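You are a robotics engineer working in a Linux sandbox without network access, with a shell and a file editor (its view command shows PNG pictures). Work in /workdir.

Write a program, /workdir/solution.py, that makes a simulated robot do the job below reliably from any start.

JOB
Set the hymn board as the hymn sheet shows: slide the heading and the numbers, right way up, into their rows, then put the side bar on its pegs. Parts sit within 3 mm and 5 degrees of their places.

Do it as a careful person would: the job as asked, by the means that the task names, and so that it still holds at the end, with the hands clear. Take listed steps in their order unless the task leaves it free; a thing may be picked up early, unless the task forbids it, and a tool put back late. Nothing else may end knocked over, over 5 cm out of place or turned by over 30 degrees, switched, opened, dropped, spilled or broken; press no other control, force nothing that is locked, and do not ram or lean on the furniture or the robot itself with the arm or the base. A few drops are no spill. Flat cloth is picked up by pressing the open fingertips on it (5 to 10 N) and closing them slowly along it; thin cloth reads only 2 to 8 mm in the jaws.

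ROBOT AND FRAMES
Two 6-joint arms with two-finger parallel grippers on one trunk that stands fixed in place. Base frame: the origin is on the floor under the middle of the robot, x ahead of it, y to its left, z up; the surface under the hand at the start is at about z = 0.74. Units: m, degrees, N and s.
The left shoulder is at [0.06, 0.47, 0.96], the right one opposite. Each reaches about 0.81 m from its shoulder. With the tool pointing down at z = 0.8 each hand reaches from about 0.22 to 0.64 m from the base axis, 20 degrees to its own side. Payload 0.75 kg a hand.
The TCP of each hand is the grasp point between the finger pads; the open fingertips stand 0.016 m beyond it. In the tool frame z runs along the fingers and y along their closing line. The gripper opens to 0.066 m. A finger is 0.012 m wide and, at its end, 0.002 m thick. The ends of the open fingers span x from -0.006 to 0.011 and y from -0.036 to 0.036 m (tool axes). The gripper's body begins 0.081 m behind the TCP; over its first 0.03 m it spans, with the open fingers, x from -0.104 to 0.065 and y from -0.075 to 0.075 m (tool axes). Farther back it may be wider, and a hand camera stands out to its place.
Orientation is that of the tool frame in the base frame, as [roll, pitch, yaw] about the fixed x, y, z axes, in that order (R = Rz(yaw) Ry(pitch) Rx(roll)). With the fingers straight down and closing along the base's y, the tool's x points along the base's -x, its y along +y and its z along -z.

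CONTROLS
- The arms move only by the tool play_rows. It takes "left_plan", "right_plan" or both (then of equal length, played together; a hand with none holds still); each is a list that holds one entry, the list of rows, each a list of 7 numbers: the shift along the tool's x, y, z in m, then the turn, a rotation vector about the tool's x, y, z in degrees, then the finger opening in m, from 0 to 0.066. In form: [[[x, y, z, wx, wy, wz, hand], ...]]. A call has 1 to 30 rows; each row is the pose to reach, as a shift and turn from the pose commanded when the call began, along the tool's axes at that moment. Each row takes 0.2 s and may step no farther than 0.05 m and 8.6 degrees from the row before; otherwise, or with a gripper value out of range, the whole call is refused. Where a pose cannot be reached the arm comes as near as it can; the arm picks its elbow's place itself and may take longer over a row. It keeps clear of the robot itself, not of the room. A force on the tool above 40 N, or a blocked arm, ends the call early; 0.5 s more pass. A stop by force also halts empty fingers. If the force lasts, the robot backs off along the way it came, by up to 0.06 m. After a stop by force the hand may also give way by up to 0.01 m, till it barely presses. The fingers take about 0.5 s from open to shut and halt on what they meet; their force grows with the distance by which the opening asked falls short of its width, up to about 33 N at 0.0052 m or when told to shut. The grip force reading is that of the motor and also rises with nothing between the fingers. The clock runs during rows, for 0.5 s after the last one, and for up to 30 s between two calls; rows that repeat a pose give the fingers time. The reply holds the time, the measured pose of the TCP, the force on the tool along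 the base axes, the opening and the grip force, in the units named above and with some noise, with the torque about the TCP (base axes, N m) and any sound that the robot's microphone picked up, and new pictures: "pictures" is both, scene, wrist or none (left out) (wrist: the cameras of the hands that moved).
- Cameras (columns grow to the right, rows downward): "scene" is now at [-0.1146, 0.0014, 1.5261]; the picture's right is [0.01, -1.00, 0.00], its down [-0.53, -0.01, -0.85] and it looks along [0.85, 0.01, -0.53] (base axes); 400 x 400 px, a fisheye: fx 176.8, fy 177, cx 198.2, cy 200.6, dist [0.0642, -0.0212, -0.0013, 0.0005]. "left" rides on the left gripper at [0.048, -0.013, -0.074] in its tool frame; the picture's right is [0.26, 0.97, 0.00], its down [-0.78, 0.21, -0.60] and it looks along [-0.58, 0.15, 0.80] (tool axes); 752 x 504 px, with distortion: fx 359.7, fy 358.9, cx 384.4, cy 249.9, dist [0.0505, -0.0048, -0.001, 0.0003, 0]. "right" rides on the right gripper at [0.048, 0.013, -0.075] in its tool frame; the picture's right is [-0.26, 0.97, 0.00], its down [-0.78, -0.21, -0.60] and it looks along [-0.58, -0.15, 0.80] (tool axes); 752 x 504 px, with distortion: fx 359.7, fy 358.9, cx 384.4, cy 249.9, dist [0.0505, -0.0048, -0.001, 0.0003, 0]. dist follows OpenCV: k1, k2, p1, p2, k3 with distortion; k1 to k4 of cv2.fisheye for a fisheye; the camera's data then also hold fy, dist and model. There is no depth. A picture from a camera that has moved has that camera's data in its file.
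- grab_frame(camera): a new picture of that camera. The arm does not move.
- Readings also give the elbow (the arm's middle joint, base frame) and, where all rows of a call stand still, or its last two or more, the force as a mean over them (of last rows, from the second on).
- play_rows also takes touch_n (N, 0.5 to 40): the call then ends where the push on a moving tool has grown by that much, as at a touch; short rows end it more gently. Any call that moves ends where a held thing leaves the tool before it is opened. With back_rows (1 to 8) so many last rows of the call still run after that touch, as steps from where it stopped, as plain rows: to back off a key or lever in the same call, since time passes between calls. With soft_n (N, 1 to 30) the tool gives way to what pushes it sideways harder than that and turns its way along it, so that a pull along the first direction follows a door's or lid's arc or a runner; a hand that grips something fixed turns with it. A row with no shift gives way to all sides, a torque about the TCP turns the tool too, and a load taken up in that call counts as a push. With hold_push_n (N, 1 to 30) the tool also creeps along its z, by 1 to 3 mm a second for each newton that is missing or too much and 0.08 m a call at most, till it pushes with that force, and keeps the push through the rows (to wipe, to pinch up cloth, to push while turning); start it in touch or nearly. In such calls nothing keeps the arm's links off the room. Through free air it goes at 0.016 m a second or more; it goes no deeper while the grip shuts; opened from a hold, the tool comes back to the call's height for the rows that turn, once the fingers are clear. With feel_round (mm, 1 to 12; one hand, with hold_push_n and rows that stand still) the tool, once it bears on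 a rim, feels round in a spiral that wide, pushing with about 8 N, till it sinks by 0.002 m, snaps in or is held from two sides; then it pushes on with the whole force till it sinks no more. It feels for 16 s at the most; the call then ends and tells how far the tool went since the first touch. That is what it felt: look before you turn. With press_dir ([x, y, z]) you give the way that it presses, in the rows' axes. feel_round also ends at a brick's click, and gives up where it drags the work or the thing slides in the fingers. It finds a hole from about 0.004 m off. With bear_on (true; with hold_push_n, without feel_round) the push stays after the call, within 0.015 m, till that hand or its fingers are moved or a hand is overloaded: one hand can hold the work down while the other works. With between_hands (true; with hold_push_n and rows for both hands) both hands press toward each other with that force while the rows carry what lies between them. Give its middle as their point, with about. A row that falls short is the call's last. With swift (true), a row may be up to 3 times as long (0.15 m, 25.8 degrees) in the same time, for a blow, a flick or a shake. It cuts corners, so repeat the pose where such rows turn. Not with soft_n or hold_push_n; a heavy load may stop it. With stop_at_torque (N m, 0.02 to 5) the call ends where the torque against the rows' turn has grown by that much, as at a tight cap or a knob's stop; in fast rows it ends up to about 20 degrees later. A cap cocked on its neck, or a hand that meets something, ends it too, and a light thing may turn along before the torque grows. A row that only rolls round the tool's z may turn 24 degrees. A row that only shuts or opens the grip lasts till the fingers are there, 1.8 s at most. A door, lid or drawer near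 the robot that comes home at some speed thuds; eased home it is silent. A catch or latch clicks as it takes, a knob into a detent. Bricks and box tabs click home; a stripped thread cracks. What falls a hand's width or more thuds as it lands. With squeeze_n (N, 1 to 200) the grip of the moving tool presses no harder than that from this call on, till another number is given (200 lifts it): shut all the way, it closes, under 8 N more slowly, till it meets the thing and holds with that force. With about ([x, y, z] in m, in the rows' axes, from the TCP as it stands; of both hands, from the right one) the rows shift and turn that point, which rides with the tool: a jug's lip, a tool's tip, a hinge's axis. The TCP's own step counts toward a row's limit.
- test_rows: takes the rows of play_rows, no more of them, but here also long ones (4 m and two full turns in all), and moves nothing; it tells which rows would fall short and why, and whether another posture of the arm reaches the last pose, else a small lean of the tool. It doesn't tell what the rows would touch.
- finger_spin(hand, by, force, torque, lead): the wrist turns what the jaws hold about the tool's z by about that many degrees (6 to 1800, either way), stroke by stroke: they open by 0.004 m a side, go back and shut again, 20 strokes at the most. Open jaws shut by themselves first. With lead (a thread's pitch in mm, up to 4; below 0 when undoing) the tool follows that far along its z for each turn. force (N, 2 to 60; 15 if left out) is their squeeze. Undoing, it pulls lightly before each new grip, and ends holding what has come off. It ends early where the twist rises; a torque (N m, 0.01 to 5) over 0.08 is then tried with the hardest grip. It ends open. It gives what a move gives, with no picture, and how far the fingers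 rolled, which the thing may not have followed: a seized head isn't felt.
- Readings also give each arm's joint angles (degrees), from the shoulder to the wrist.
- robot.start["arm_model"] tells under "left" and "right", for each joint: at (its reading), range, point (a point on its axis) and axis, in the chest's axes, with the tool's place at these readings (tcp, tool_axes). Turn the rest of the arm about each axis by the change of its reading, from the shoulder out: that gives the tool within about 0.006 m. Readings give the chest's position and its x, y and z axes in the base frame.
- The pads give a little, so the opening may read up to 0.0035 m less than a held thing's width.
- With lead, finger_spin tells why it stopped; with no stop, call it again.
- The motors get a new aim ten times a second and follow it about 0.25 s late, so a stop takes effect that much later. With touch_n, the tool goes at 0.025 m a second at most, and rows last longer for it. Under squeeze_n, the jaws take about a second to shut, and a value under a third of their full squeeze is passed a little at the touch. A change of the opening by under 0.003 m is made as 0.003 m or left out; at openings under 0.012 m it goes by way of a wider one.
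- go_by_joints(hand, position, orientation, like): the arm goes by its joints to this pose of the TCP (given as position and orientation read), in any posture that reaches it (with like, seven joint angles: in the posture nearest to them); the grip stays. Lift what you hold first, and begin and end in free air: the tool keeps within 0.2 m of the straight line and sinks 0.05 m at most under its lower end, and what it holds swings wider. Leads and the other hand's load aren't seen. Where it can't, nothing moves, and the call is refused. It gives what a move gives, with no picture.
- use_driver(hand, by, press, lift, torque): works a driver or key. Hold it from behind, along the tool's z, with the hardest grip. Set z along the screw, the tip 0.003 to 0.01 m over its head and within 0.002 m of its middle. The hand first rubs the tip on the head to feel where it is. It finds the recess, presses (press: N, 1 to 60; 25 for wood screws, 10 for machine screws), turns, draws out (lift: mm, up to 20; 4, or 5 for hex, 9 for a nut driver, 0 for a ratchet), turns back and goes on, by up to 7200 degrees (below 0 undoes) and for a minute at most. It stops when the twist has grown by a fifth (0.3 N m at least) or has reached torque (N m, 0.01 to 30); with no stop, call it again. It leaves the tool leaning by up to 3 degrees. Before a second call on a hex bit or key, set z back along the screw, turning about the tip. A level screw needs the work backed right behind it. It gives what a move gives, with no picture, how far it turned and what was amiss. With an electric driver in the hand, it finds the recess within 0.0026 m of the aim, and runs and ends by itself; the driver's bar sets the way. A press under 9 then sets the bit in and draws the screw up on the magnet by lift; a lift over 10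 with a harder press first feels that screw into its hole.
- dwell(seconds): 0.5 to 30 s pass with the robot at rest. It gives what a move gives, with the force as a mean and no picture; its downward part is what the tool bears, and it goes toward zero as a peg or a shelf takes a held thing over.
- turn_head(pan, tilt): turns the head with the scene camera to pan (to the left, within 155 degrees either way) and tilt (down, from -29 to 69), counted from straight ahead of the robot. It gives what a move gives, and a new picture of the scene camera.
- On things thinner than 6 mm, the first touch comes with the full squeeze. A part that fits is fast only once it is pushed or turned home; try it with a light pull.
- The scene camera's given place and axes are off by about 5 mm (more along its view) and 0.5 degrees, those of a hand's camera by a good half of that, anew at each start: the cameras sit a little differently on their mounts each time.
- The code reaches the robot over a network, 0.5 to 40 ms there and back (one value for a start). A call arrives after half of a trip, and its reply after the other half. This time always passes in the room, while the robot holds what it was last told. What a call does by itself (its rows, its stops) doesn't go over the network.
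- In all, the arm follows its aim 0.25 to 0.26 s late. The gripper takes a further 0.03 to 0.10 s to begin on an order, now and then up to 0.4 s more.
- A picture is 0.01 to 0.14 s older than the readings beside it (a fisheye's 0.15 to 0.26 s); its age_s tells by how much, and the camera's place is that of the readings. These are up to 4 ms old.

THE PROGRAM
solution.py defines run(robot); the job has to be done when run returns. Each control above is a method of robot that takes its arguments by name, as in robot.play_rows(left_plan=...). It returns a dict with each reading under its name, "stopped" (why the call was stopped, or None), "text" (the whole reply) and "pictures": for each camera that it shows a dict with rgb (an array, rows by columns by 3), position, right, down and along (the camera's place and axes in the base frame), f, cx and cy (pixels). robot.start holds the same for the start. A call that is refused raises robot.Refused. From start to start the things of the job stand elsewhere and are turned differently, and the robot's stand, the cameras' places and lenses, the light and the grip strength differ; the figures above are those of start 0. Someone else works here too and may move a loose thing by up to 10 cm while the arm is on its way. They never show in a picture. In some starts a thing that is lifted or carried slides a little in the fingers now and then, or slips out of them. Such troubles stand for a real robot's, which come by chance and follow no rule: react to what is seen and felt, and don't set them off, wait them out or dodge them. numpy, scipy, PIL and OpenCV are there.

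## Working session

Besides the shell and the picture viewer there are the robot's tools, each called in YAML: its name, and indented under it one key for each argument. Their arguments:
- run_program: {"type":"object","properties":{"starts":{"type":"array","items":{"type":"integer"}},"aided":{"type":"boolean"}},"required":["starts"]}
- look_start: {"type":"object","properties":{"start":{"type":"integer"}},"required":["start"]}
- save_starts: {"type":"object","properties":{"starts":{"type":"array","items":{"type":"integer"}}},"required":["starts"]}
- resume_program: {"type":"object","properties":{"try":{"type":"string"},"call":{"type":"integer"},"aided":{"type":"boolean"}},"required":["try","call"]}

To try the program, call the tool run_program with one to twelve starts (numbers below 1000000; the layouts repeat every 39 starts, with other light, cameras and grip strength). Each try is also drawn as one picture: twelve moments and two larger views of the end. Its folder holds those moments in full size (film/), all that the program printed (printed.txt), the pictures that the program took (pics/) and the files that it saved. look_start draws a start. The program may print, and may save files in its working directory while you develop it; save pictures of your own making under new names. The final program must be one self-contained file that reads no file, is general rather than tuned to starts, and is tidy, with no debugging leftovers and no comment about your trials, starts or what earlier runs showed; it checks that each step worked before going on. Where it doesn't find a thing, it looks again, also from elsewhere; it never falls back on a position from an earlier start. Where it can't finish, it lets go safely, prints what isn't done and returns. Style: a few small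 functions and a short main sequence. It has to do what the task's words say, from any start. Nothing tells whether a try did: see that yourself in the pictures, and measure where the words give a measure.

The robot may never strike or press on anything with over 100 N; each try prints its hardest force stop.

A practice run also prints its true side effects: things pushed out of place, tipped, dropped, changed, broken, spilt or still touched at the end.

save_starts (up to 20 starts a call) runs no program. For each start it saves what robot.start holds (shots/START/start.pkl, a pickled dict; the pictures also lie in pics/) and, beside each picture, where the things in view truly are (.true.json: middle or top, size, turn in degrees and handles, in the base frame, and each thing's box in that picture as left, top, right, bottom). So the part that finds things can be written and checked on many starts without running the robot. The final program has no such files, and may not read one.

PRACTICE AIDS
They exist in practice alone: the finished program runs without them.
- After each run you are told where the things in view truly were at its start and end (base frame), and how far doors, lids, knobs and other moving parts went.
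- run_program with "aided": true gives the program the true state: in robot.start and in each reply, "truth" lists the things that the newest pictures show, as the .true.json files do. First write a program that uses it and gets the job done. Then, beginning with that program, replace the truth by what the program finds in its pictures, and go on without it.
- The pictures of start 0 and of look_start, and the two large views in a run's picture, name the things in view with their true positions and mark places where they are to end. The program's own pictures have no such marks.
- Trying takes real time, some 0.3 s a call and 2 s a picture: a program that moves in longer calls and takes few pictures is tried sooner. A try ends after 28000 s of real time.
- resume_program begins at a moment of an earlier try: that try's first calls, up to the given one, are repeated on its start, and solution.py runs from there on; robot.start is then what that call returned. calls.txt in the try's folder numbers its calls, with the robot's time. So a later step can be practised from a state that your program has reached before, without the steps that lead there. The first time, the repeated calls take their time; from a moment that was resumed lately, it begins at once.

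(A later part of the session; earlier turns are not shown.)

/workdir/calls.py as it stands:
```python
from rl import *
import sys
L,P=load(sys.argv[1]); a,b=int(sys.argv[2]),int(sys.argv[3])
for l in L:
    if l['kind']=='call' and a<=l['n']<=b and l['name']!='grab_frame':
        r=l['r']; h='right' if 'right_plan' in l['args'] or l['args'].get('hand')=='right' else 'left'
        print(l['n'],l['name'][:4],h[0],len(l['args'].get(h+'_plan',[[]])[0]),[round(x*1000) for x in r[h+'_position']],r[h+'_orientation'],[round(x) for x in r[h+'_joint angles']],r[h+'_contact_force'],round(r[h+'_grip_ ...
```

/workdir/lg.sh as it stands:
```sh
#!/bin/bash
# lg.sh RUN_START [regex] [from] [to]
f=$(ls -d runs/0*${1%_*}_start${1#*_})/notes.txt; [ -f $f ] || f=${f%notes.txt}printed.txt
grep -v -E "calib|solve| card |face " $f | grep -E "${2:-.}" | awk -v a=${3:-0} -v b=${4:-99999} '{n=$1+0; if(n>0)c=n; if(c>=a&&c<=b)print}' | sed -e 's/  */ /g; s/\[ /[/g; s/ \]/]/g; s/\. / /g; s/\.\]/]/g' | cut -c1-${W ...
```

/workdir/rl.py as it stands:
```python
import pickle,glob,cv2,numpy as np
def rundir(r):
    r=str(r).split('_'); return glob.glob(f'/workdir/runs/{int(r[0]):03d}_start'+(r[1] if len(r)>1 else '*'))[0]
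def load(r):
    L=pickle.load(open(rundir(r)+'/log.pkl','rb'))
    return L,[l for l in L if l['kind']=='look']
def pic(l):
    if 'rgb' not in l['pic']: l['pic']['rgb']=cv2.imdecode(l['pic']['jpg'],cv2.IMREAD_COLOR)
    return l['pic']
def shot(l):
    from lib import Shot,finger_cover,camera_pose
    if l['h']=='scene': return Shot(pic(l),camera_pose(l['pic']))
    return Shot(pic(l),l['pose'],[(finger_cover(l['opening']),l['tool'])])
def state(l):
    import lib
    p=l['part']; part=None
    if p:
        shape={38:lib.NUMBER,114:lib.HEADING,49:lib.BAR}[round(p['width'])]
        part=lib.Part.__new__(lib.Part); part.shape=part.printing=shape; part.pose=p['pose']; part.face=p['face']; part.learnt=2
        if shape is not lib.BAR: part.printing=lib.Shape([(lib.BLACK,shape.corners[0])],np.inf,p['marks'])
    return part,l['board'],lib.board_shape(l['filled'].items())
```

```bash
cd /workdir; W=150 ./lg.sh 33_2 "carry|SET|push|shift|trying|miss" 380 880 | head -70
```

```text
380/83 miss [0.45 0.42 0.3]
384/84 push 0.00 right [90 -20 -0] 23 43
390/85 pushed [6.5 4.8 0 0.1 -0 -0.8] [-5.6 -8.9 6.2]
393/86 SET -82.20 48.92
393/86 carry 38.00 0.53 right [-90 -12 0] [0 5.32] [81 -82.2 10.5 0 0 0]
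409/90 miss [0.67 0.64 3.19]
413/91 push 0.00 right [90 -20 -0] 23 43
420/92 pushed [8.6 6.4 0.4 0.1 0.1 -1.1] [-6.8 -11.1 8.6]
423/93 SET -82.20 48.98
423/93 carry 38.00 3.37 left [0 -26 -0] [-7.64 0] [-20 -112.7 16.5 0 0 0]
450/97 miss [1.75 1.29 2.57]
454/98 carry 38.00 0.00 right [90 -20 -0] [-0 -6.67] [81 -82.2 10.5 0 0 0]
482/102 miss [0.17 0.05 1.41]
486/103 push 0.00 right [90 -20 -0] 23 47.00
492/104 pushed [5.5 6.5 0.1 0.5 0 -1] [-5.1 -8.1 5.2]
495/105 SET -82.20 56.51
495/105 carry 38.00 4.10 left [90 -31 -0] [-0 -8.43] [-20 -112.7 16.5 0 0 0]
512/109 miss [0.42 0.37 3.75]
516/110 carry 38.00 0.00 right [90 -20 -0] [-0 -6.67] [81 -143.2 10.5 0 0 0]
542/114 miss [0.64 0.31 0.06]
546/115 push 0.00 right [90 -20 -0] 23 43
552/116 pushed [7.3 6.9 -0.1 0.2 -0.2 -1] [-5.3 -10.2 7.6]
555/117 push 0.00 right [90 -20 -0] 23 43
561/118 pushed [5.6 5.5 -0.3 0.1 -0.2 -1] [-5.6 -10.7 8.3]
564/119 SET -143.20 48.37
564/119 carry 38.00 2.97 left [90 -20 -0] [-0 -6.67] [-20 -112.7 16.5 0 0 0]
578/123 miss [0.09 2.03 3.01]
582/124 carry 38.00 0.00 right [90 -20 -0] [-0 -6.67] [81 -143.2 10.5 0 0 0]
609/128 miss [0.29 0.28 0.59]
613/129 push 0.00 right [90 -20 -0] 23 43
619/130 pushed [4.3 5.6 0.9 0.5 0 -0.7] [-5.3 -9.6 7.4]
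622/131 SET -143.20 48.26
622/131 carry 38.00 2.92 left [90 -20 -0] [-0 -6.67] [-20 -112.7 16.5 0 0 0]
638/135 miss [0.37 0.4 2.32]
642/136 carry 38.00 0.00 right [90 -20 -0] [-0 -6.67] [81 -143.2 10.5 0 0 0]
670/140 miss [0.34 0.23 1.07]
674/141 push 0.00 right [90 -20 -0] 23 47.00
680/142 pushed [8.2 3.7 -0.4 -0 -0.7 -1] [-8.1 -12.5 11.5]
683/143 SET -143.20 56.14
683/143 shift [-115.55 -25.83 -0.21] 2.89 right [-8 -36.9 25.8 180 -20 90] [374.7 -68.7 766 180 -20 4.6]
703/148 shift [-82.71 -15.65 0.14] 2.40 right [-8 -35.2 26.3 180 -10 90] [376.4 -68.4 766.1 180 -10 4.6]
715/150 shift [-20.84 -2.71 0.22] 0.94 right [-8 85.1 22.8 180 -20 90] [496.3 -58.5 762.6 180 -20 4.6]
727/152 shift [-13.54 -1 0.15] 0.85 right [-8 85.1 22.8 180 -20 90] [496.2 -58.3 762.7 180 -20 4.6]
739/154 carry 114.00 1.07 right [-0 -4 -0] [42.08 0] [104 100.8 11 0 0 0]
759/158 miss [2.76 0.38 0.31]
763/159 push 0.00 right [90 -20 -0] 62 94.00
769/160 pushed [4.7 3.9 -0.2 0.4 0 -0.6] [-8.3 -7.9 5.1]
772/161 push 0.00 right [90 -20 -0] 23 47.00
778/162 pushed [8.9 5.2 0.4 0.1 -0.3 -1] [-10.7 -12 8.6]
781/163 SET 100.80 56.25
787/165 shift [92.81 8 -0.42] 3.04 right [-8 -18.9 25.8 180 -20 90] [505.2 -57.5 766.3 180 -20 4.6]
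800/167 shift [26.71 -5.76 -0.15] 2.28 right [-8 -78.2 26.3 180 -10 90] [446 -63.5 766.4 180 -10 4.6]
811/169 carry 49.00 10.18 left [-90 28 -0] [0 12.69] [-15 -112.7 16.5 0 0 0]
827/173 miss [11.45 3.1 0.56]
834/175 miss [1.18 1.81 2.55]
846/179 carry 49.00 0.75 right [90 -4 -0] [-0 -18.92] [84.5 -21.2 8 0 0 0]
869/183 miss [4.08 0.89 6.67]
879/187 SET bar [81.9 -20.7 11.2 0.3 4.4 0]
```

```bash
cd /workdir && W=150 ./lg.sh 33_48 . 545 622 | head -50; python3 calls.py 33_48 598 620
```

```text
546/123 press [-1.4 1 -0.6 0.1 0.2 0.1] [-1.3 0.4 5.5] 23.90
547/123 pushed [4.2 4.6 -0.2 -0.2 -0.1 -0.5] [-9.4 -16.4 7.8]
550/124 board 0.58 142 [561.6 37.3 737.6 -0.6 0 -94.7] [-2.53 -0.37 0.21 0.2 0.34 -0.37]
550/124 part 0.88 0.93 243 [37 -142.7 12 -0.1 0.1 -0.1] [4.83 0.5 -0.03 -0.1 0.14 -0.08] [0.09 0.12 0.48 0.82 0.64 -0.1]
550/124 SET -143.20 56.02
550/124 draw 1.80 right [90 -31 -0] [620.6 -194.8 753.4 -0.9 0.2 -75.7]
552/125 part 0.97 0.91 717 [226.9 77.8 17.8 2.4 -0.1 19] [0.53 -0.27 1.02 2.84 -0.16 -0.08] [-0.4 -0.01 0.3 -0.03 -0.13 0.04]
553/125 drawn [0.8 -17.4 1.2 -1.3 0.1 -0.6] [9.5 4.5 -2.5]
557/126 twins 0.97 [573.8 -203.5 754.5 1.7 -0.2 -75.9]
557/126 shift [-137.48 10.58 2.44] 4.96 left [-8 -36.9 25.8 180 -20 90] [438.4 52.8 763.4 180 -20 -1.3]
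560/127 board 0.60 288 [562.8 38.6 739 -0.5 -0.5 -94.9] [-1.39 1.08 1.43 0.1 -0.54 -0.12]
564/127 lag [-17.92 -8.76 -9.26] [11.7 -7.1 1.1]
565/127 lag [-11.04 -8.03 -7.94] [10.2 -1.7 7.5]
566/127 lag [-3.27 -4.1 -8.02] [7.3 2.3 9.8]
570/128 find [475.5 47 740 0 0 -94.9] 0.73 570 [488.4 47.1 739.6 -0.4 -0.4 -89.1]
570/128 shift [-64.3 0.75 0.36] 2.80 left [-8 24.1 25.8 180 -20 90] [444.4 55.3 765.5 180 -20 -1.3]
572/129 board 0.58 264 [488.6 47.3 739.6 -0.6 -0.4 -89.1] [-0.2 0.19 -0.07 -0.19 0.04 -0.04]
576/129 lag [-18.15 -10.11 -7.44] [11.8 -8.2 -1.7]
577/129 lag [-8.77 -7.38 -7.49] [11.1 -1.7 6.7]
578/129 lag [1.32 0.59 -6.45] [1.7 9.1 5.8]
582/130 find [418 47.7 740 0 0 -89.1] 0.74 571 [428.8 46.4 739.8 -0.5 -0.4 -89.1]
582/130 carry 114.00 10.72 right [-0 12 -0] [29.06 0] [20 9.3 16.5 0 0 0]
585/131 part 0.93 0.96 765 [253.5 141.2 14.2 1 0.4 13.2] [1.3 -0.15 0.27 -1.26 0.35 -0.07] [0.34 -0.04 -0.24 -0.27 -0.12 -0.03]
600/131 at False [-0.1 1.4 3.3 0 0 0.1]
601/131 shut 0.00 [-0 2 3.4 0.3 0.1 -0.2]
trying again: the fingers missed the part
601/131 trouble
607/132 find [428.8 46.4 740 0 0 -89.1] 0.72 598 [428.8 46.4 740.1 -0.5 -0.5 -89.1]
610/133 twins 0.96 [588.7 -196.9 754.3 0.9 0.3 -64.4]
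610/133 draw 1.51 right [-90 20 -0] [588.7 -196.9 754.3 0.9 0.3 -64.4]
trying again: the right arm did not get where it was sent
615/133 trouble
trying again: the right arm did not get where it was sent
619/133 trouble
trying again: the right arm did not get where it was sent
598 play r 3 [595, -218, 768] [179.9, 9.6, -72.9] [22, 64, 0, 39, 10, 76, -88] [-0.7, -0.1, 4.7] 65.7 
599 play r 3 [595, -219, 768] [179.9, 9.6, -72.9] [22, 64, 0, 39, 10, 76, -88] [-1.5, -1.0, 4.3] 65.7 
600 play r 2 [596, -218, 771] [179.9, 9.5, -72.8] [22, 64, 0, 38, 10, 76, -88] [-8.0, -2.8, 0.1] 65.5 
601 play r 4 [597, -218, 771] [-179.8, 9.6, -73.0] [22, 64, 0, 39, 10, 76, -87] [9.5, 5.0, 1.2] 0.0 
602 play r 4 [597, -218, 771] [-179.8, 9.6, -73.0] [22, 64, 0, 39, 10, 76, -87] [10.7, 4.9, 1.4] 6.1 
603 play r 5 [598, -218, 804] [-179.7, 9.4, -73.0] [22, 62, 0, 37, 10, 80, -87] [1.1, 0.3, -3.8] 6.1 
604 play r 4 [599, -218, 806] [-179.4, 9.3, -73.2] [22, 62, 0, 37, 9, 80, -86] [2.9, 2.5, -3.9] 65.9 
605 play r 17 [351, -474, 978] [177.8, -1.7, -57.0] [1, -10, 0, 117, -3, 74, -121] [5.9, 0.4, 0.3] 65.9 
606 play l 16 [425, 68, 951] [-178.3, -28.0, 0.1] [56, 29, 0, 74, -27, 65, -114] [-0.7, 2.8, 0.7] 65.7 
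608 play l 16 [328, 494, 980] [-177.5, -2.8, 60.5] [-2, -14, 0, 121, -4, 74, -121] [5.7, -0.2, -0.7] 65.7 
609 play r 16 [577, -209, 939] [176.5, -25.1, 3.9] [32, 33, 0, 68, -17, 59, -145] [-1.7, -1.2, 1.5] 65.9 
611 play r 30 [622, -175, 894] [-177.3, 12.6, -141.3] [28, 70, 0, 3, 0, 94, -11] [17.5, 8.7, 8.8] 65.9 
612 play r 10 [627, -170, 894] [-177.4, 14.6, -148.6] [28, 70, 0, 3, -2, 91, -3] [26.1, 12.9, 11.4] 65.9 
613 go_b r 0 [628, -169, 893] [-177.4, 14.8, -148.6] [28, 70, 0, 4, -2, 91, -3] [-5.7, -3.1, -2.5] 65.9 
614 play r 5 [628, -169, 893] [-177.4, 14.8, -148.6] [28, 70, 0, 4, -2, 91, -3] [-6.1, -3.4, -3.5] 65.9 
615 go_b r 0 [628, -169, 884] [-177.4, 14.0, -148.6] [28, 69, 0, 8, -2, 89, -3] [-0.9, -1.0, -4.1] 65.9 
616 play r 22 [626, -172, 902] [-177.4, 14.5, -147.2] [28, 70, 0, 4, -2, 92, -4] [10.8, 5.7, 4.9] 65.9 
617 go_b r 0 [626, -172, 895] [-177.5, 13.9, -147.1] [28, 67, 0, 10, -1, 89, -4] [0.9, 0.3, -2.9] 65.9 
618 play r 22 [622, -178, 911] [-177.3, 13.2, -145.0] [28, 68, 0, 4, -1, 94, -7] [5.7, 3.2, 2.4] 65.9 
619 go_b r 0 [623, -178, 905] [-177.3, 12.9, -145.0] [28, 66, 0, 9, -1, 91, -7] [-1.4, -0.8, -4.8] 65.9 
620 play r 21 [619, -185, 924] [-177.0, 12.5, -142.5] [27, 67, 0, 4, -1, 96, -10] [2.1, 1.0, 0.9] 65.9 
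```

```bash
cd /workdir && wc -l src/*.py && cat src/a_head.py src/d_arm.py
```

```text
   74 src/a_head.py
  116 src/b_shapes.py
  269 src/c_see.py
  250 src/d_arm.py
  197 src/e_survey.py
  148 src/f_plan.py
  272 src/g_steps.py
   36 src/h_main.py
 1362 total
"""Sets the hymn board from the hymn sheet and closes it with the side bar.

Lengths are in mm and angles in degrees; a pose is a 4 x 4 matrix in the base frame. In the frame
of the board and of every part, x runs to the reader's right, y to the top and z out of the face.
"""
import itertools
from collections import namedtuple

import cv2
import numpy as np
from scipy.optimize import least_squares, linear_sum_assignment
from scipy.spatial.transform import Rotation


class Trouble(Exception):
    """A step did not work."""


# ---------------------------------------------------------------- poses

def shift(x=0.0, y=0.0, z=0.0):
    pose = np.eye(4)
    pose[:3, 3] = x, y, z
    return pose


def turn(axis, angle):
    i, j = ("xyz".index(axis) + 1) % 3, ("xyz".index(axis) + 2) % 3
    pose = np.eye(4)
    pose[i, i] = pose[j, j] = np.cos(np.radians(angle))
    pose[j, i] = np.sin(np.radians(angle))
    pose[i, j] = -pose[j, i]
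    return pose


def twist(six):
    """The pose for a shift and a rotation vector."""
    pose = shift(*six[:3])
    pose[:3, :3] = cv2.Rodrigues(np.radians(np.asarray(six[3:], float)))[0]
    return pose


def untwist(pose):
    return np.r_[pose[:3, 3], Rotation.from_matrix(pose[:3, :3]).as_rotvec(degrees=True)]


def inv(pose):
    return np.linalg.inv(pose)


def apply(pose, points):
    return np.asarray(points, float) @ pose[:3, :3].T + pose[:3, 3]


def unit(vectors):
    return vectors / np.maximum(np.linalg.norm(vectors, axis=-1, keepdims=True), 1e-9)


def yaw_of(pose):
    return np.degrees(np.arctan2(pose[1, 0], pose[0, 0]))


def levelled(pose, z=None):
    return shift(*pose[:2, 3], pose[2, 3] if z is None else z) @ turn("z", yaw_of(pose))


def raised(pose, by):
    return shift(z=by) @ pose


def grid(half, step):
    """Points of the xy plane, so far to each side of the origin."""
    x, y = np.meshgrid(*(step * np.arange(-round(h / step), round(h / step) + 1) for h in half))
    return np.stack([x, y, 0 * x], -1)


# ---------------------------------------------------------------- arms

UPPER_ARM, FOREARM, HAND, ELBOW_SET = np.hypot(60, 300), 300.0, 200.0, np.degrees(np.arctan2(60, 300))
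DOWN = turn("x", 180)


def joint_frames(side, q):
    frames = [shift(60, 470 * side, 960) @ turn("z", -side * q[0])]
    for link in (turn("y", q[1]), shift(60, 0, 300) @ turn("y", q[2] - 90), turn("x", -side * q[3]),
                 shift(FOREARM) @ turn("y", q[4]), turn("x", -side * q[5]), shift(HAND) @ turn("y", 90)):
        frames.append(frames[-1] @ link)
    return frames


def forward(side, q):
    return joint_frames(side, q)[-1]


def inverse(side, pose):
    """The joint angles for a tool pose; beyond reach, those of the stretched arm."""
    wrist = apply(pose, [0, 0, -HAND]) - [60, 470 * side, 960]
    bend = np.arccos(min(1.0, (wrist @ wrist - UPPER_ARM ** 2 - FOREARM ** 2) / (2 * UPPER_ARM * FOREARM)))
    shoulder = (np.arctan2(np.hypot(*wrist[:2]), wrist[2])
                - np.arctan2(FOREARM * np.sin(bend), UPPER_ARM + FOREARM * np.cos(bend)))
    q = np.degrees([-side * np.arctan2(wrist[1], wrist[0]), shoulder, bend]) + [0, -ELBOW_SET, ELBOW_SET]
    rest = turn("y", 90 - q[1] - q[2]) @ turn("z", side * q[0]) @ pose @ turn("y", -90)
    roll, pitch, spin = np.degrees([np.arctan2(rest[1, 0], -rest[2, 0]), np.arccos(np.clip(rest[0, 0], -1, 1)),
                                    np.arctan2(rest[0, 1], rest[0, 2])])
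    return np.r_[q, -side * roll, pitch, -side * spin]


def gravity_load(side, q):
    """About how much the arm's own weight twists each joint, in N m."""
    frames = joint_frames(side, q)
    masses = [(1, apply(frames[1], [20, 0, 180]), 0.8), (2, apply(frames[2], [190, 0, 0]), 0.75),
              (5, apply(frames[6], [-10, 0, -100]), 0.8)]
    axes = [-side * frames[0][:3, 2], frames[1][:3, 1], frames[2][:3, 1],
            -side * frames[3][:3, 0], frames[4][:3, 1], -side * frames[5][:3, 0]]
    return np.array([sum(np.cross(at - frames[j][:3, 3], [0, 0, -0.00981 * kg]) @ axes[j]
                         for link, at, kg in masses if link >= j) for j in range(6)])


def tool_angles(pose):
    return Rotation.from_matrix((pose @ DOWN)[:3, :3]).as_euler("ZYX", degrees=True)


def hand_pose(heading, lean):
    """A tool at the origin whose camera side faces `heading` and whose fingers lean that way by `lean`."""
    return turn("z", heading) @ turn("y", -lean) @ DOWN


def grip_on(heading, lean, x=0.0, y=0.0, z=0.0):
    """A tool whose fingertips stand over (x, y) with their lowest edge at height z."""
    hand = hand_pose(heading, lean)
    tips = apply(hand, [[TIP_X[0], 0, TIP_Z], [TIP_X[1], 0, TIP_Z]])
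    middle = tips[0] + np.clip(0.5 - lean / 100, 0.15, 0.85) * (tips[1] - tips[0])
    return shift(x - middle[0], y - middle[1], z - tips[:, 2].min()) @ hand


class Arm:
    """One arm. It makes up for sag and friction in its joints and for the errors of their readings."""

    SAG = np.array([0, 0.155, 0.14, 0.15, 0.15, 0])
    FRICTION = np.array([0.15, 0.15, 0.1, 0.15, 0.15, 0.18])
    LOAD_FRICTION = np.array([0, 0.085, 0.08, 0.05, 0.05, 0])
    BULK = np.array([[x, y, z] for x in (-104, 65) for y in (-30, 30) for z in (-81, -111)]
                    + [[0, 75, -81], [0, -75, -81], [0, 58, -55], [0, -58, -55], [-22, 0, -45], [22, 0, -45]])

    def __init__(self, robot, name):
        self.robot, self.name, self.side = robot, name, 1 if name == "left" else -1
        self.error, self.drift, self.asked, self.fence = np.zeros(6), np.zeros(6), 66.0, np.inf
        self.note(robot.start)
        self.stated_mount = inv(forward(self.side, self.q)) @ camera_pose(robot.start["pictures"][name])
        self.mount, self.base, self.command, self.other = self.stated_mount, np.eye(4), None, None
        self.shoulder = np.array([60, 470 * self.side, 960])
        self.park = shift(330, 480 * self.side, 980) @ hand_pose(60 * self.side, 0)

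    def note(self, reply):
        pose = shift(*np.array(reply[self.name + "_position"]) * 1000)
        pose[:3, :3] = Rotation.from_euler("xyz", reply[self.name + "_orientation"], degrees=True).as_matrix()
        self.q, self.opening = inverse(self.side, pose), reply[self.name + "_grip_width"] * 1000
        self.force = np.array(reply[self.name + "_contact_force"])

    @property
    def pose(self):
        return self.tool(self.q)

    def tool(self, q):
        return self.base @ forward(self.side, q + self.error)

    def joints(self, pose):
        return inverse(self.side, inv(self.base) @ pose) - self.error

    def strain(self, *poses):
        """How near the worst of the poses comes to the joints' limits or to what stands about; endless if too near."""
        worst = 0.0
        for pose in poses:
            q, (x, y, z) = self.joints(pose), apply(pose, self.BULK).T
            joints = (65 - q[2]) / 40, (44 - q[2]) / 8, np.max((np.abs(q[2:] - [80, 0, 68, 0]) - [60, 58, 43, 156]) / 4)
            room = np.max(np.where(x < 200, 840, TABLE + BOARD_TOP + 15) - z) / 4
            aside = np.max(np.minimum(self.side * y - self.fence, 870 - z)) / 10
            worst = max(worst, *joints, room, aside)
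        return worst if worst < 3 else np.inf

    def lead(self, q, way):
        """How far the command must lie ahead of each joint that moves the given way (-1, 0 or 1)."""
        load = gravity_load(self.side, q)
        return self.drift - self.SAG * load + way * (self.FRICTION + self.LOAD_FRICTION * np.abs(load))

    def sync(self):
        """Gives the arm its own place as an absolute command, from which later rows count."""
        self.command = forward(self.side, self.q + self.lead(self.q, 0))
        angles = Rotation.from_matrix(self.command[:3, :3]).as_euler("xyz", degrees=True)
        try:
            self.note(self.robot.go_by_joints(hand=self.name, position=(self.command[:3, 3] / 1000).tolist(),
                                              orientation=angles.tolist(), like=np.insert(self.q, 2, 0).tolist()))
        except self.robot.Refused as refusal:
            print("the arm stays as it is:", refusal)

    def play(self, commands, **options):
        """Sends joint commands as rows, with more rows in between where a step would be too long."""
        way = [self.command]
        for q in commands:
            last, step = way[-1], untwist(inv(way[-1]) @ forward(self.side, q))
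            parts = 1 + int(max(np.linalg.norm(step[:3]) / 48, np.linalg.norm(step[3:]) / 8.3))
            way += [last @ twist(step * (k + 1) / parts) for k in range(parts)]
        for first in range(1, len(way), 30):
            poses = way[first:first + 30]
            rows = [[*(untwist(inv(self.command) @ pose) / [1000, 1000, 1000, 1, 1, 1]).tolist(), self.asked / 1000]
                    for pose in poses]
            try:
                reply = self.robot.play_rows(**{self.name + "_plan": [rows]}, pictures="none", **options)
            except self.robot.Refused as refusal:
                raise Trouble(f"the {self.name} arm's move was refused: {refusal}")
            self.command = poses[-1]
            self.note(reply)
            if reply["stopped"]:
                self.sync()
                self.other.sync()
                raise Trouble(f"the {self.name} arm was stopped: {reply['stopped']}")

    def follow(self, path):
        """Moves through joint angles, one set a row; returns the way that each joint went last."""
        commands, way = [], np.zeros(6)
        for before, q, after in zip([self.q] + path, path, path[1:] + path[-1:]):
            way = np.where(np.abs(after - before) > 0.02, np.sign(after - before), way)
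            commands.append(q + self.lead(q, way))
        self.play(commands + commands[-1:])
        return way

    def in_reach(self, pose, reach):
        """The pose, drawn toward the shoulder if its wrist lies farther from that than `reach`."""
        wrist = apply(pose, [0, 0, -HAND]) - self.shoulder
        return shift(*unit(wrist[:2]) * min(0, np.sqrt(reach ** 2 - wrist[2] ** 2) - np.hypot(*wrist[:2]))) @ pose

    def line(self, start, end, speed):
        """Joint angles along a smoothly timed move. The wrist turns the way its range allows, upright if it is empty."""
        angles, goal = tool_angles(start), tool_angles(end)
        spin = self.joints(end) - self.joints(start)
        goal[0] += 360 * round((self.side * (spin[5] - spin[0]) - goal[0] + angles[0]) / 360)
        travel, upright = end[:3, 3] - start[:3, 3], self.asked > 0 and abs(goal[0] - angles[0]) > 60
        reach = max(595, *(np.linalg.norm(apply(pose, [0, 0, -HAND]) - self.shoulder) for pose in (start, end)))
        count = int(max(np.linalg.norm(travel) / speed * 5, np.linalg.norm(goal - angles) / 4.5, 2)) + 1
        path = []
        for part in (1 - np.cos(np.pi * np.arange(1, count + 1) / count)) / 2:
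            yaw, *tilt = angles + part * (goal - angles)
            pitch, roll = np.array(tilt) * (1 - upright * np.sin(np.pi * part))
            pose = shift(*start[:3, 3] + part * travel) @ turn("z", yaw) @ turn("y", pitch) @ turn("x", roll) @ DOWN
            path.append(self.joints(self.in_reach(pose, min(reach, 604))))
        return path

    def slide(self, *poses, speed=30):
        """Moves through poses that may touch the work, or lie a little inside it."""
        corners = (self.pose,) + poses
        return self.follow([q for start, end in zip(corners, corners[1:]) for q in self.line(start, end, speed)])

    def move(self, *poses, speed=110):
        """Moves through free air, checks the arrival and learns how far the joints trail their commands."""
        for _ in range(2):
            start, way = self.q, self.slide(*poses, speed=speed)
            miss = self.joints(poses[-1]) - self.q
            if np.linalg.norm(poses[-1][:3, 3] - self.pose[:3, 3]) < 12 and np.abs(miss).max() < 4:
                self.drift += 0.15 * (way * (self.q - start) > 0.5) * np.clip(miss, -0.5, 0.5)
                return
            self.sync()
            poses = poses[-1:]
        raise Trouble(f"the {self.name} arm did not get where it was sent")

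    def shove(self, goal):
        """Slides a load along the table, sending the command on by as much as the soft joints leave the hand behind."""
        beyond = np.zeros(2)
        for _ in range(3):
            self.slide(shift(*beyond) @ goal, speed=35)
            lag = goal[:2, 3] - self.pose[:2, 3]
            note("  lag", goal[:3, 3] - self.pose[:3, 3], self.force)
            if np.linalg.norm(lag) < 5:
                return
            beyond = np.clip(beyond + lag, -32, 32)

    def travel(self, goal):
        """Goes up, across and down to a pose."""
        start, goal = self.pose, self.in_reach(goal, 601)
        if np.linalg.norm(untwist(inv(start) @ goal)) < 8:
            return
        level, corners = np.clip(max(start[2, 3], goal[2, 3]), 816, 880), []
        if np.linalg.norm(goal[:2, 3] - start[:2, 3]) > 20 or np.linalg.norm(untwist(inv(start) @ goal)[3:]) > 10:
            corners = [self.in_reach(raised(pose, level - pose[2, 3]), 601) for pose in (start, goal) if pose[2, 3] < level - 2]
        self.move(*corners, goal, speed=150)

    def settle(self, pose, within, frame, points=((3, 0, TIP_Z),), tries=20):
        """Nudges points of the tool to where `pose` has them, within so many mm along the axes of `frame`.

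        The joints stick and slip, so each nudge moves as few of them as will do.
        """
        def miss_at(q):
            now = self.tool(q)
            return np.r_[np.ravel((apply(pose, points) - apply(now, points)) @ frame[:3, :3] / within),
                         untwist(inv(now) @ pose)[3:] / 0.7]

        for _ in range(tries):
            miss = miss_at(self.q)
            if np.abs(miss).max() < 1 or np.linalg.norm((pose - self.pose)[:3, 3]) > 12:
                break
            slopes = np.stack([miss - miss_at(self.q + 0.1 * e) for e in np.eye(6)], 1) / 0.1
            choices = [np.linalg.lstsq(slopes * used, miss, rcond=None)[0] * used
                       for used in itertools.product((0, 1), repeat=6) if any(used)]
            nudge = min(choices, key=lambda c: np.sum((miss - slopes @ c) ** 2) + 0.35 * np.count_nonzero(c))
            way, command, rest = np.sign(nudge), inverse(self.side, self.command), self.q + self.lead(self.q, 0)
            play = self.lead(self.q, 1) - self.lead(self.q, 0)
            slack = np.clip(way * (command - rest), 0.9 * play, play + 0.5)
            goal = rest + way * (slack + np.clip(np.abs(nudge), 0.06, 1.5))
            before = self.q
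            self.play([(command + goal) / 2, goal, goal])
            trace("nudge", self.name, before, nudge, command - rest, goal - rest, self.q - before, self.asked)
        return np.abs(miss_at(self.q)).max() < 1

    def relax(self):
        """Stops pressing on whatever the hand touches."""
        self.play([self.q + self.lead(self.q, 0)] * 2)

    def grip(self, opening, **options):
        self.asked = opening
        self.play([inverse(self.side, self.command)] * 4, **options)

    def look(self):
        picture = self.robot.grab_frame(camera=self.name)["pictures"][self.name]
        self.q = inverse(self.side, camera_pose(picture) @ inv(self.stated_mount))
        return Shot(picture, self.pose @ self.mount, [(finger_cover(self.opening), self.pose)])
```

```bash
cd /workdir && cat src/f_plan.py
```

```text
# ---------------------------------------------------------------- choosing hands and grips

# How awkward each lean of the hand is: leaning back, its camera sees the work ever more from the side.
LEANS = {20: 0.0, 12: 0.1, 26: 0.1, 31: 0.3, 4: 0.2, -4: 0.4, -12: 0.7, -20: 1.0, -28: 1.5, -36: 2.2, -42: 3.0}
UPRIGHT = {0: 0.0, 10: 0.1, -10: 0.3, 20: 0.5, -20: 1.0}
RELAY_COST = 2.5

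# The tool in the part's frame, the part's width between the fingers, and whether it can be set with that grip.
Grip = namedtuple("Grip", "cost hold width sets")
# A part's poses on the board: for a last look, for the aim, and down into its place; how near it has to come to the
# aim and to the last pose; and how much lower its left end hangs, till that meets the board and it swivels level.
Way = namedtuple("Way", "poses within arrived dip", defaults=[0])


def grips_for(shape):
    if shape is BAR:
        return [Grip(cost + max(lean, 0) / 40, turn("z", heading) @ grip_on(0, lean, -15, 0, 7), 49, True)
                for lean, cost in LEANS.items() for heading in (90, -90)]
    if shape is HEADING:
        return [Grip(cost, grip_on(heading, lean, x), 52, heading == 0) for lean, cost in LEANS.items()
                for heading, x in ((0, 15), (0, 30), (0, 46), (180, 15), (180, -20))]
    return [Grip(cost + 0.3 * (width == 52), grip_on(heading, lean), width, width == 38)
            for lean, cost in LEANS.items() for heading, width in ((0, 52), (90, 38), (180, 52), (270, 38))]


def way_in(shape, row):
    if shape is BAR:
        poses = [shift(x, 0, z) @ BAR_SEAT for x, z in ((-70, 45), (0.3, 15), (0.3, -3), (5, -4), (1, -4))]
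        return Way(poses, (0.5, 0.5, 1.5), (5, 4, 6.7))
    if shape is HEADING:
        poses = [shift(x, row, FLOOR + z) for x, z in ((125, 32), (123, 18), (123, 10), (104, -1))]
        return Way(poses, (2.0, 0.6, 1.5), (8, 1.4, 6), 14)
    return Way([shift(81, row, FLOOR + z) for z in (18, 4, -1.5)], (1.5, 0.5, 1.5), (7, 1.3, 6))


def dipped(hold, way):
    """The hold on the heading once it has swivelled level."""
    x = apply(hold, [3, 0, TIP_Z])[0]
    return shift(x) @ turn("y", -np.degrees(way.dip / (x + HEADING.size[0] / 2))) @ shift(-x) @ hold


def supported(scene, pose, margin=0):
    """Whether the table is known to lie under a pose: as it did under the board's near end at first."""
    return pose[0, 3] > scene.origin[0, 3] - 160 + margin


def relays(scene, board, shape):
    """Places on top of the board's lips where a part can be left for the other hand, or for another grip."""
    if shape is BAR:
        places = [shift(x, BAR_SEAT[1, 3] + y * PITCH, LIP_TOP) for x in (-15, 10, 35) for y in (-1.5, -0.5, 0.5, 1.5)]
    else:
        places = [shift(x, y, LIP_TOP) @ turn("z", angle) for y in np.minimum(RAILS[1:], RAILS[-1] - 1.5)
                  for x in ((-20, 10, 38) if shape is NUMBER else (5, 20)) for angle in (0, 180)]
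    return [place for place in places if supported(scene, board @ place)]


def pick_costs(scene, grips, pose):
    """For each hand and grip, how awkward it is to hold a part in this pose."""
    return np.array([[grip.cost + arm.strain(pose @ grip.hold) for grip in grips] for arm in scene.arms])


def entry_costs(scene, grips, board, way):
    """For each hand and grip, how awkward it is to bring the part down its way."""
    def cost(arm, grip):
        return grip.cost + arm.strain(*(board @ pose @ dipped(grip.hold, way) for pose in way.poses[1:]))

    return np.array([[1.5 * cost(arm, grip) if grip.sets else np.inf for grip in grips] for arm in scene.arms])


def next_leg(scene, board, part, way):
    """The cost of the best route to the part's place, and the hand, grip and way for its first leg."""
    grips = grips_for(part.shape)
    here = pick_costs(scene, grips, part.pose) + [4 * (grip.width == part.missed) for grip in grips]
    there = entry_costs(scene, grips, board, way)
    routes = [((here + there).min(), here + there, way)]
    for place in relays(scene, board, part.shape) if routes[0][0] > here.min() + RELAY_COST + there.min() else ():
        stop = pick_costs(scene, grips, board @ place)
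        cost = (here + stop).min() + RELAY_COST + (stop + there).min()
        routes.append((cost, here + stop, Way([raised(place, z) for z in (20, 5, -1.5)], (2.5, 2.5, 2), (8, 4, 6))))
    cost, first, way = min(routes, key=lambda route: route[0])
    arm, grip = np.unravel_index(first.argmin(), first.shape)
    return cost, scene.arms[arm], grips[grip], way


def best_stroke(scene, start, end, leans=LEANS):
    """The cost, hand and posture for moving two fingertips, set along x, from one pose to another."""
    hands = [(cost, grip_on(heading, lean)) for lean, cost in leans.items() for heading in (90, -90)]
    return min(((cost + arm.strain(start @ hand, end @ hand), arm, hand) for arm in scene.arms for cost, hand in hands),
               key=lambda stroke: stroke[0])


def pusher(x, row, opening):
    """Fingertips that push a row: the right one behind the card's edge, while the left one rides on its face."""
    return shift(x, row, FLOOR + 1.1) @ turn("y", np.degrees(1.9 / opening)) @ shift(-opening / 2)


def best_push(scene, board, row, edge, stop):
    """The cost, hand, posture, opening and end for pushing a card's right edge to `stop`, or part of that way."""
    opening, stop = (62, EDGE - 14) if edge > EDGE else (23, stop)
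    start = board @ pusher(edge + 4, row, opening)
    pushes = [(*best_stroke(scene, start, board @ pusher(end, row, opening)), opening, end)
              for end in (stop, stop + 25, stop + 45) if end < max(edge - 12, stop + 1)]
    return min(pushes, key=lambda push: push[0] + (push[4] - stop) / 30)


def best_hook(scene, goal):
    """The cost, hand, tool pose in the board's frame and end for sliding the board to a goal, or part of that way."""
    travel, hooks = (goal - scene.board)[:2, 3], []
    for row, part in itertools.product(ROWS, (1, 0.6, 0.3)):
        hook = shift(-8, row + 9 * np.sign(travel @ scene.board[:2, 1]), (RAIL_TOP if row in scene.filled else FLOOR) - 5)
        start = scene.board @ hook
        end = shift(*4 * unit(travel) + (part - 1) * travel) @ levelled(goal, scene.board[2, 3]) @ hook
        if supported(scene, start) and supported(scene, end):
            cost, arm, hand = best_stroke(scene, start, shift(*25 * unit(travel)) @ end, UPRIGHT)
            hooks.append((cost + 2 * (row in scene.filled) + 5 * (1 - part), arm, hook @ hand, end @ hand))
    return min(hooks, key=lambda hook: hook[0], default=[np.inf] * 4)


def too_far(scene, heading):
    """Whether the heading is best drawn nearer before it is picked up."""
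    return (heading.pose[0, 3] > 540 and pick_costs(scene, grips_for(HEADING), heading.pose).min() > 2.5
            and np.isfinite(best_stroke(scene, heading.pose @ shift(0, 35), heading.pose)[0]))


def place_to_work(scene, card, row):
    """Where the board has to lie for a row to be in easy reach: where it is, or nearer than at first."""
    def cost(board):
        edges = way.poses[-1][0, 3] + card.shape.size[0] / 2, 70
        return max(entry_costs(scene, grips_for(card.shape), board, way).min(),
                   *(best_push(scene, board, row, edge, 43)[0] for edge in edges))

    way, places, best = way_in(card.shape, row), [], (np.inf, scene.board)
    for pull in range(0, 151, 15):
        board = scene.origin @ shift(0, -np.sign(scene.origin[0, 1]) * pull)
        places.append((cost(shift(8) @ board) + 0.7 + (pull / 110) ** 2, board))
    for effort, board in sorted([(cost(scene.board), scene.board)] + places, key=lambda place: place[0]):
        if effort < best[0] and supported(scene, board @ shift(0, row), 8 * (board is not scene.board)):
            effort += max(0, next_leg(scene, board, card, way)[0] - 7)
            best = (effort, board) if effort < best[0] else best
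    return best[1]


def crowded(scene, heading, numbers):
    """Whether the heading's right end would come down on loose numbers, as it sticks out of its row."""
    end = place_to_work(scene, heading, ROWS[0]) @ shift(HEADING.size[0] + 20, ROWS[0])
    return any(np.all(np.abs(inv(end) @ card.pose)[:2, 3] < (70, 72)) for card in numbers)
```

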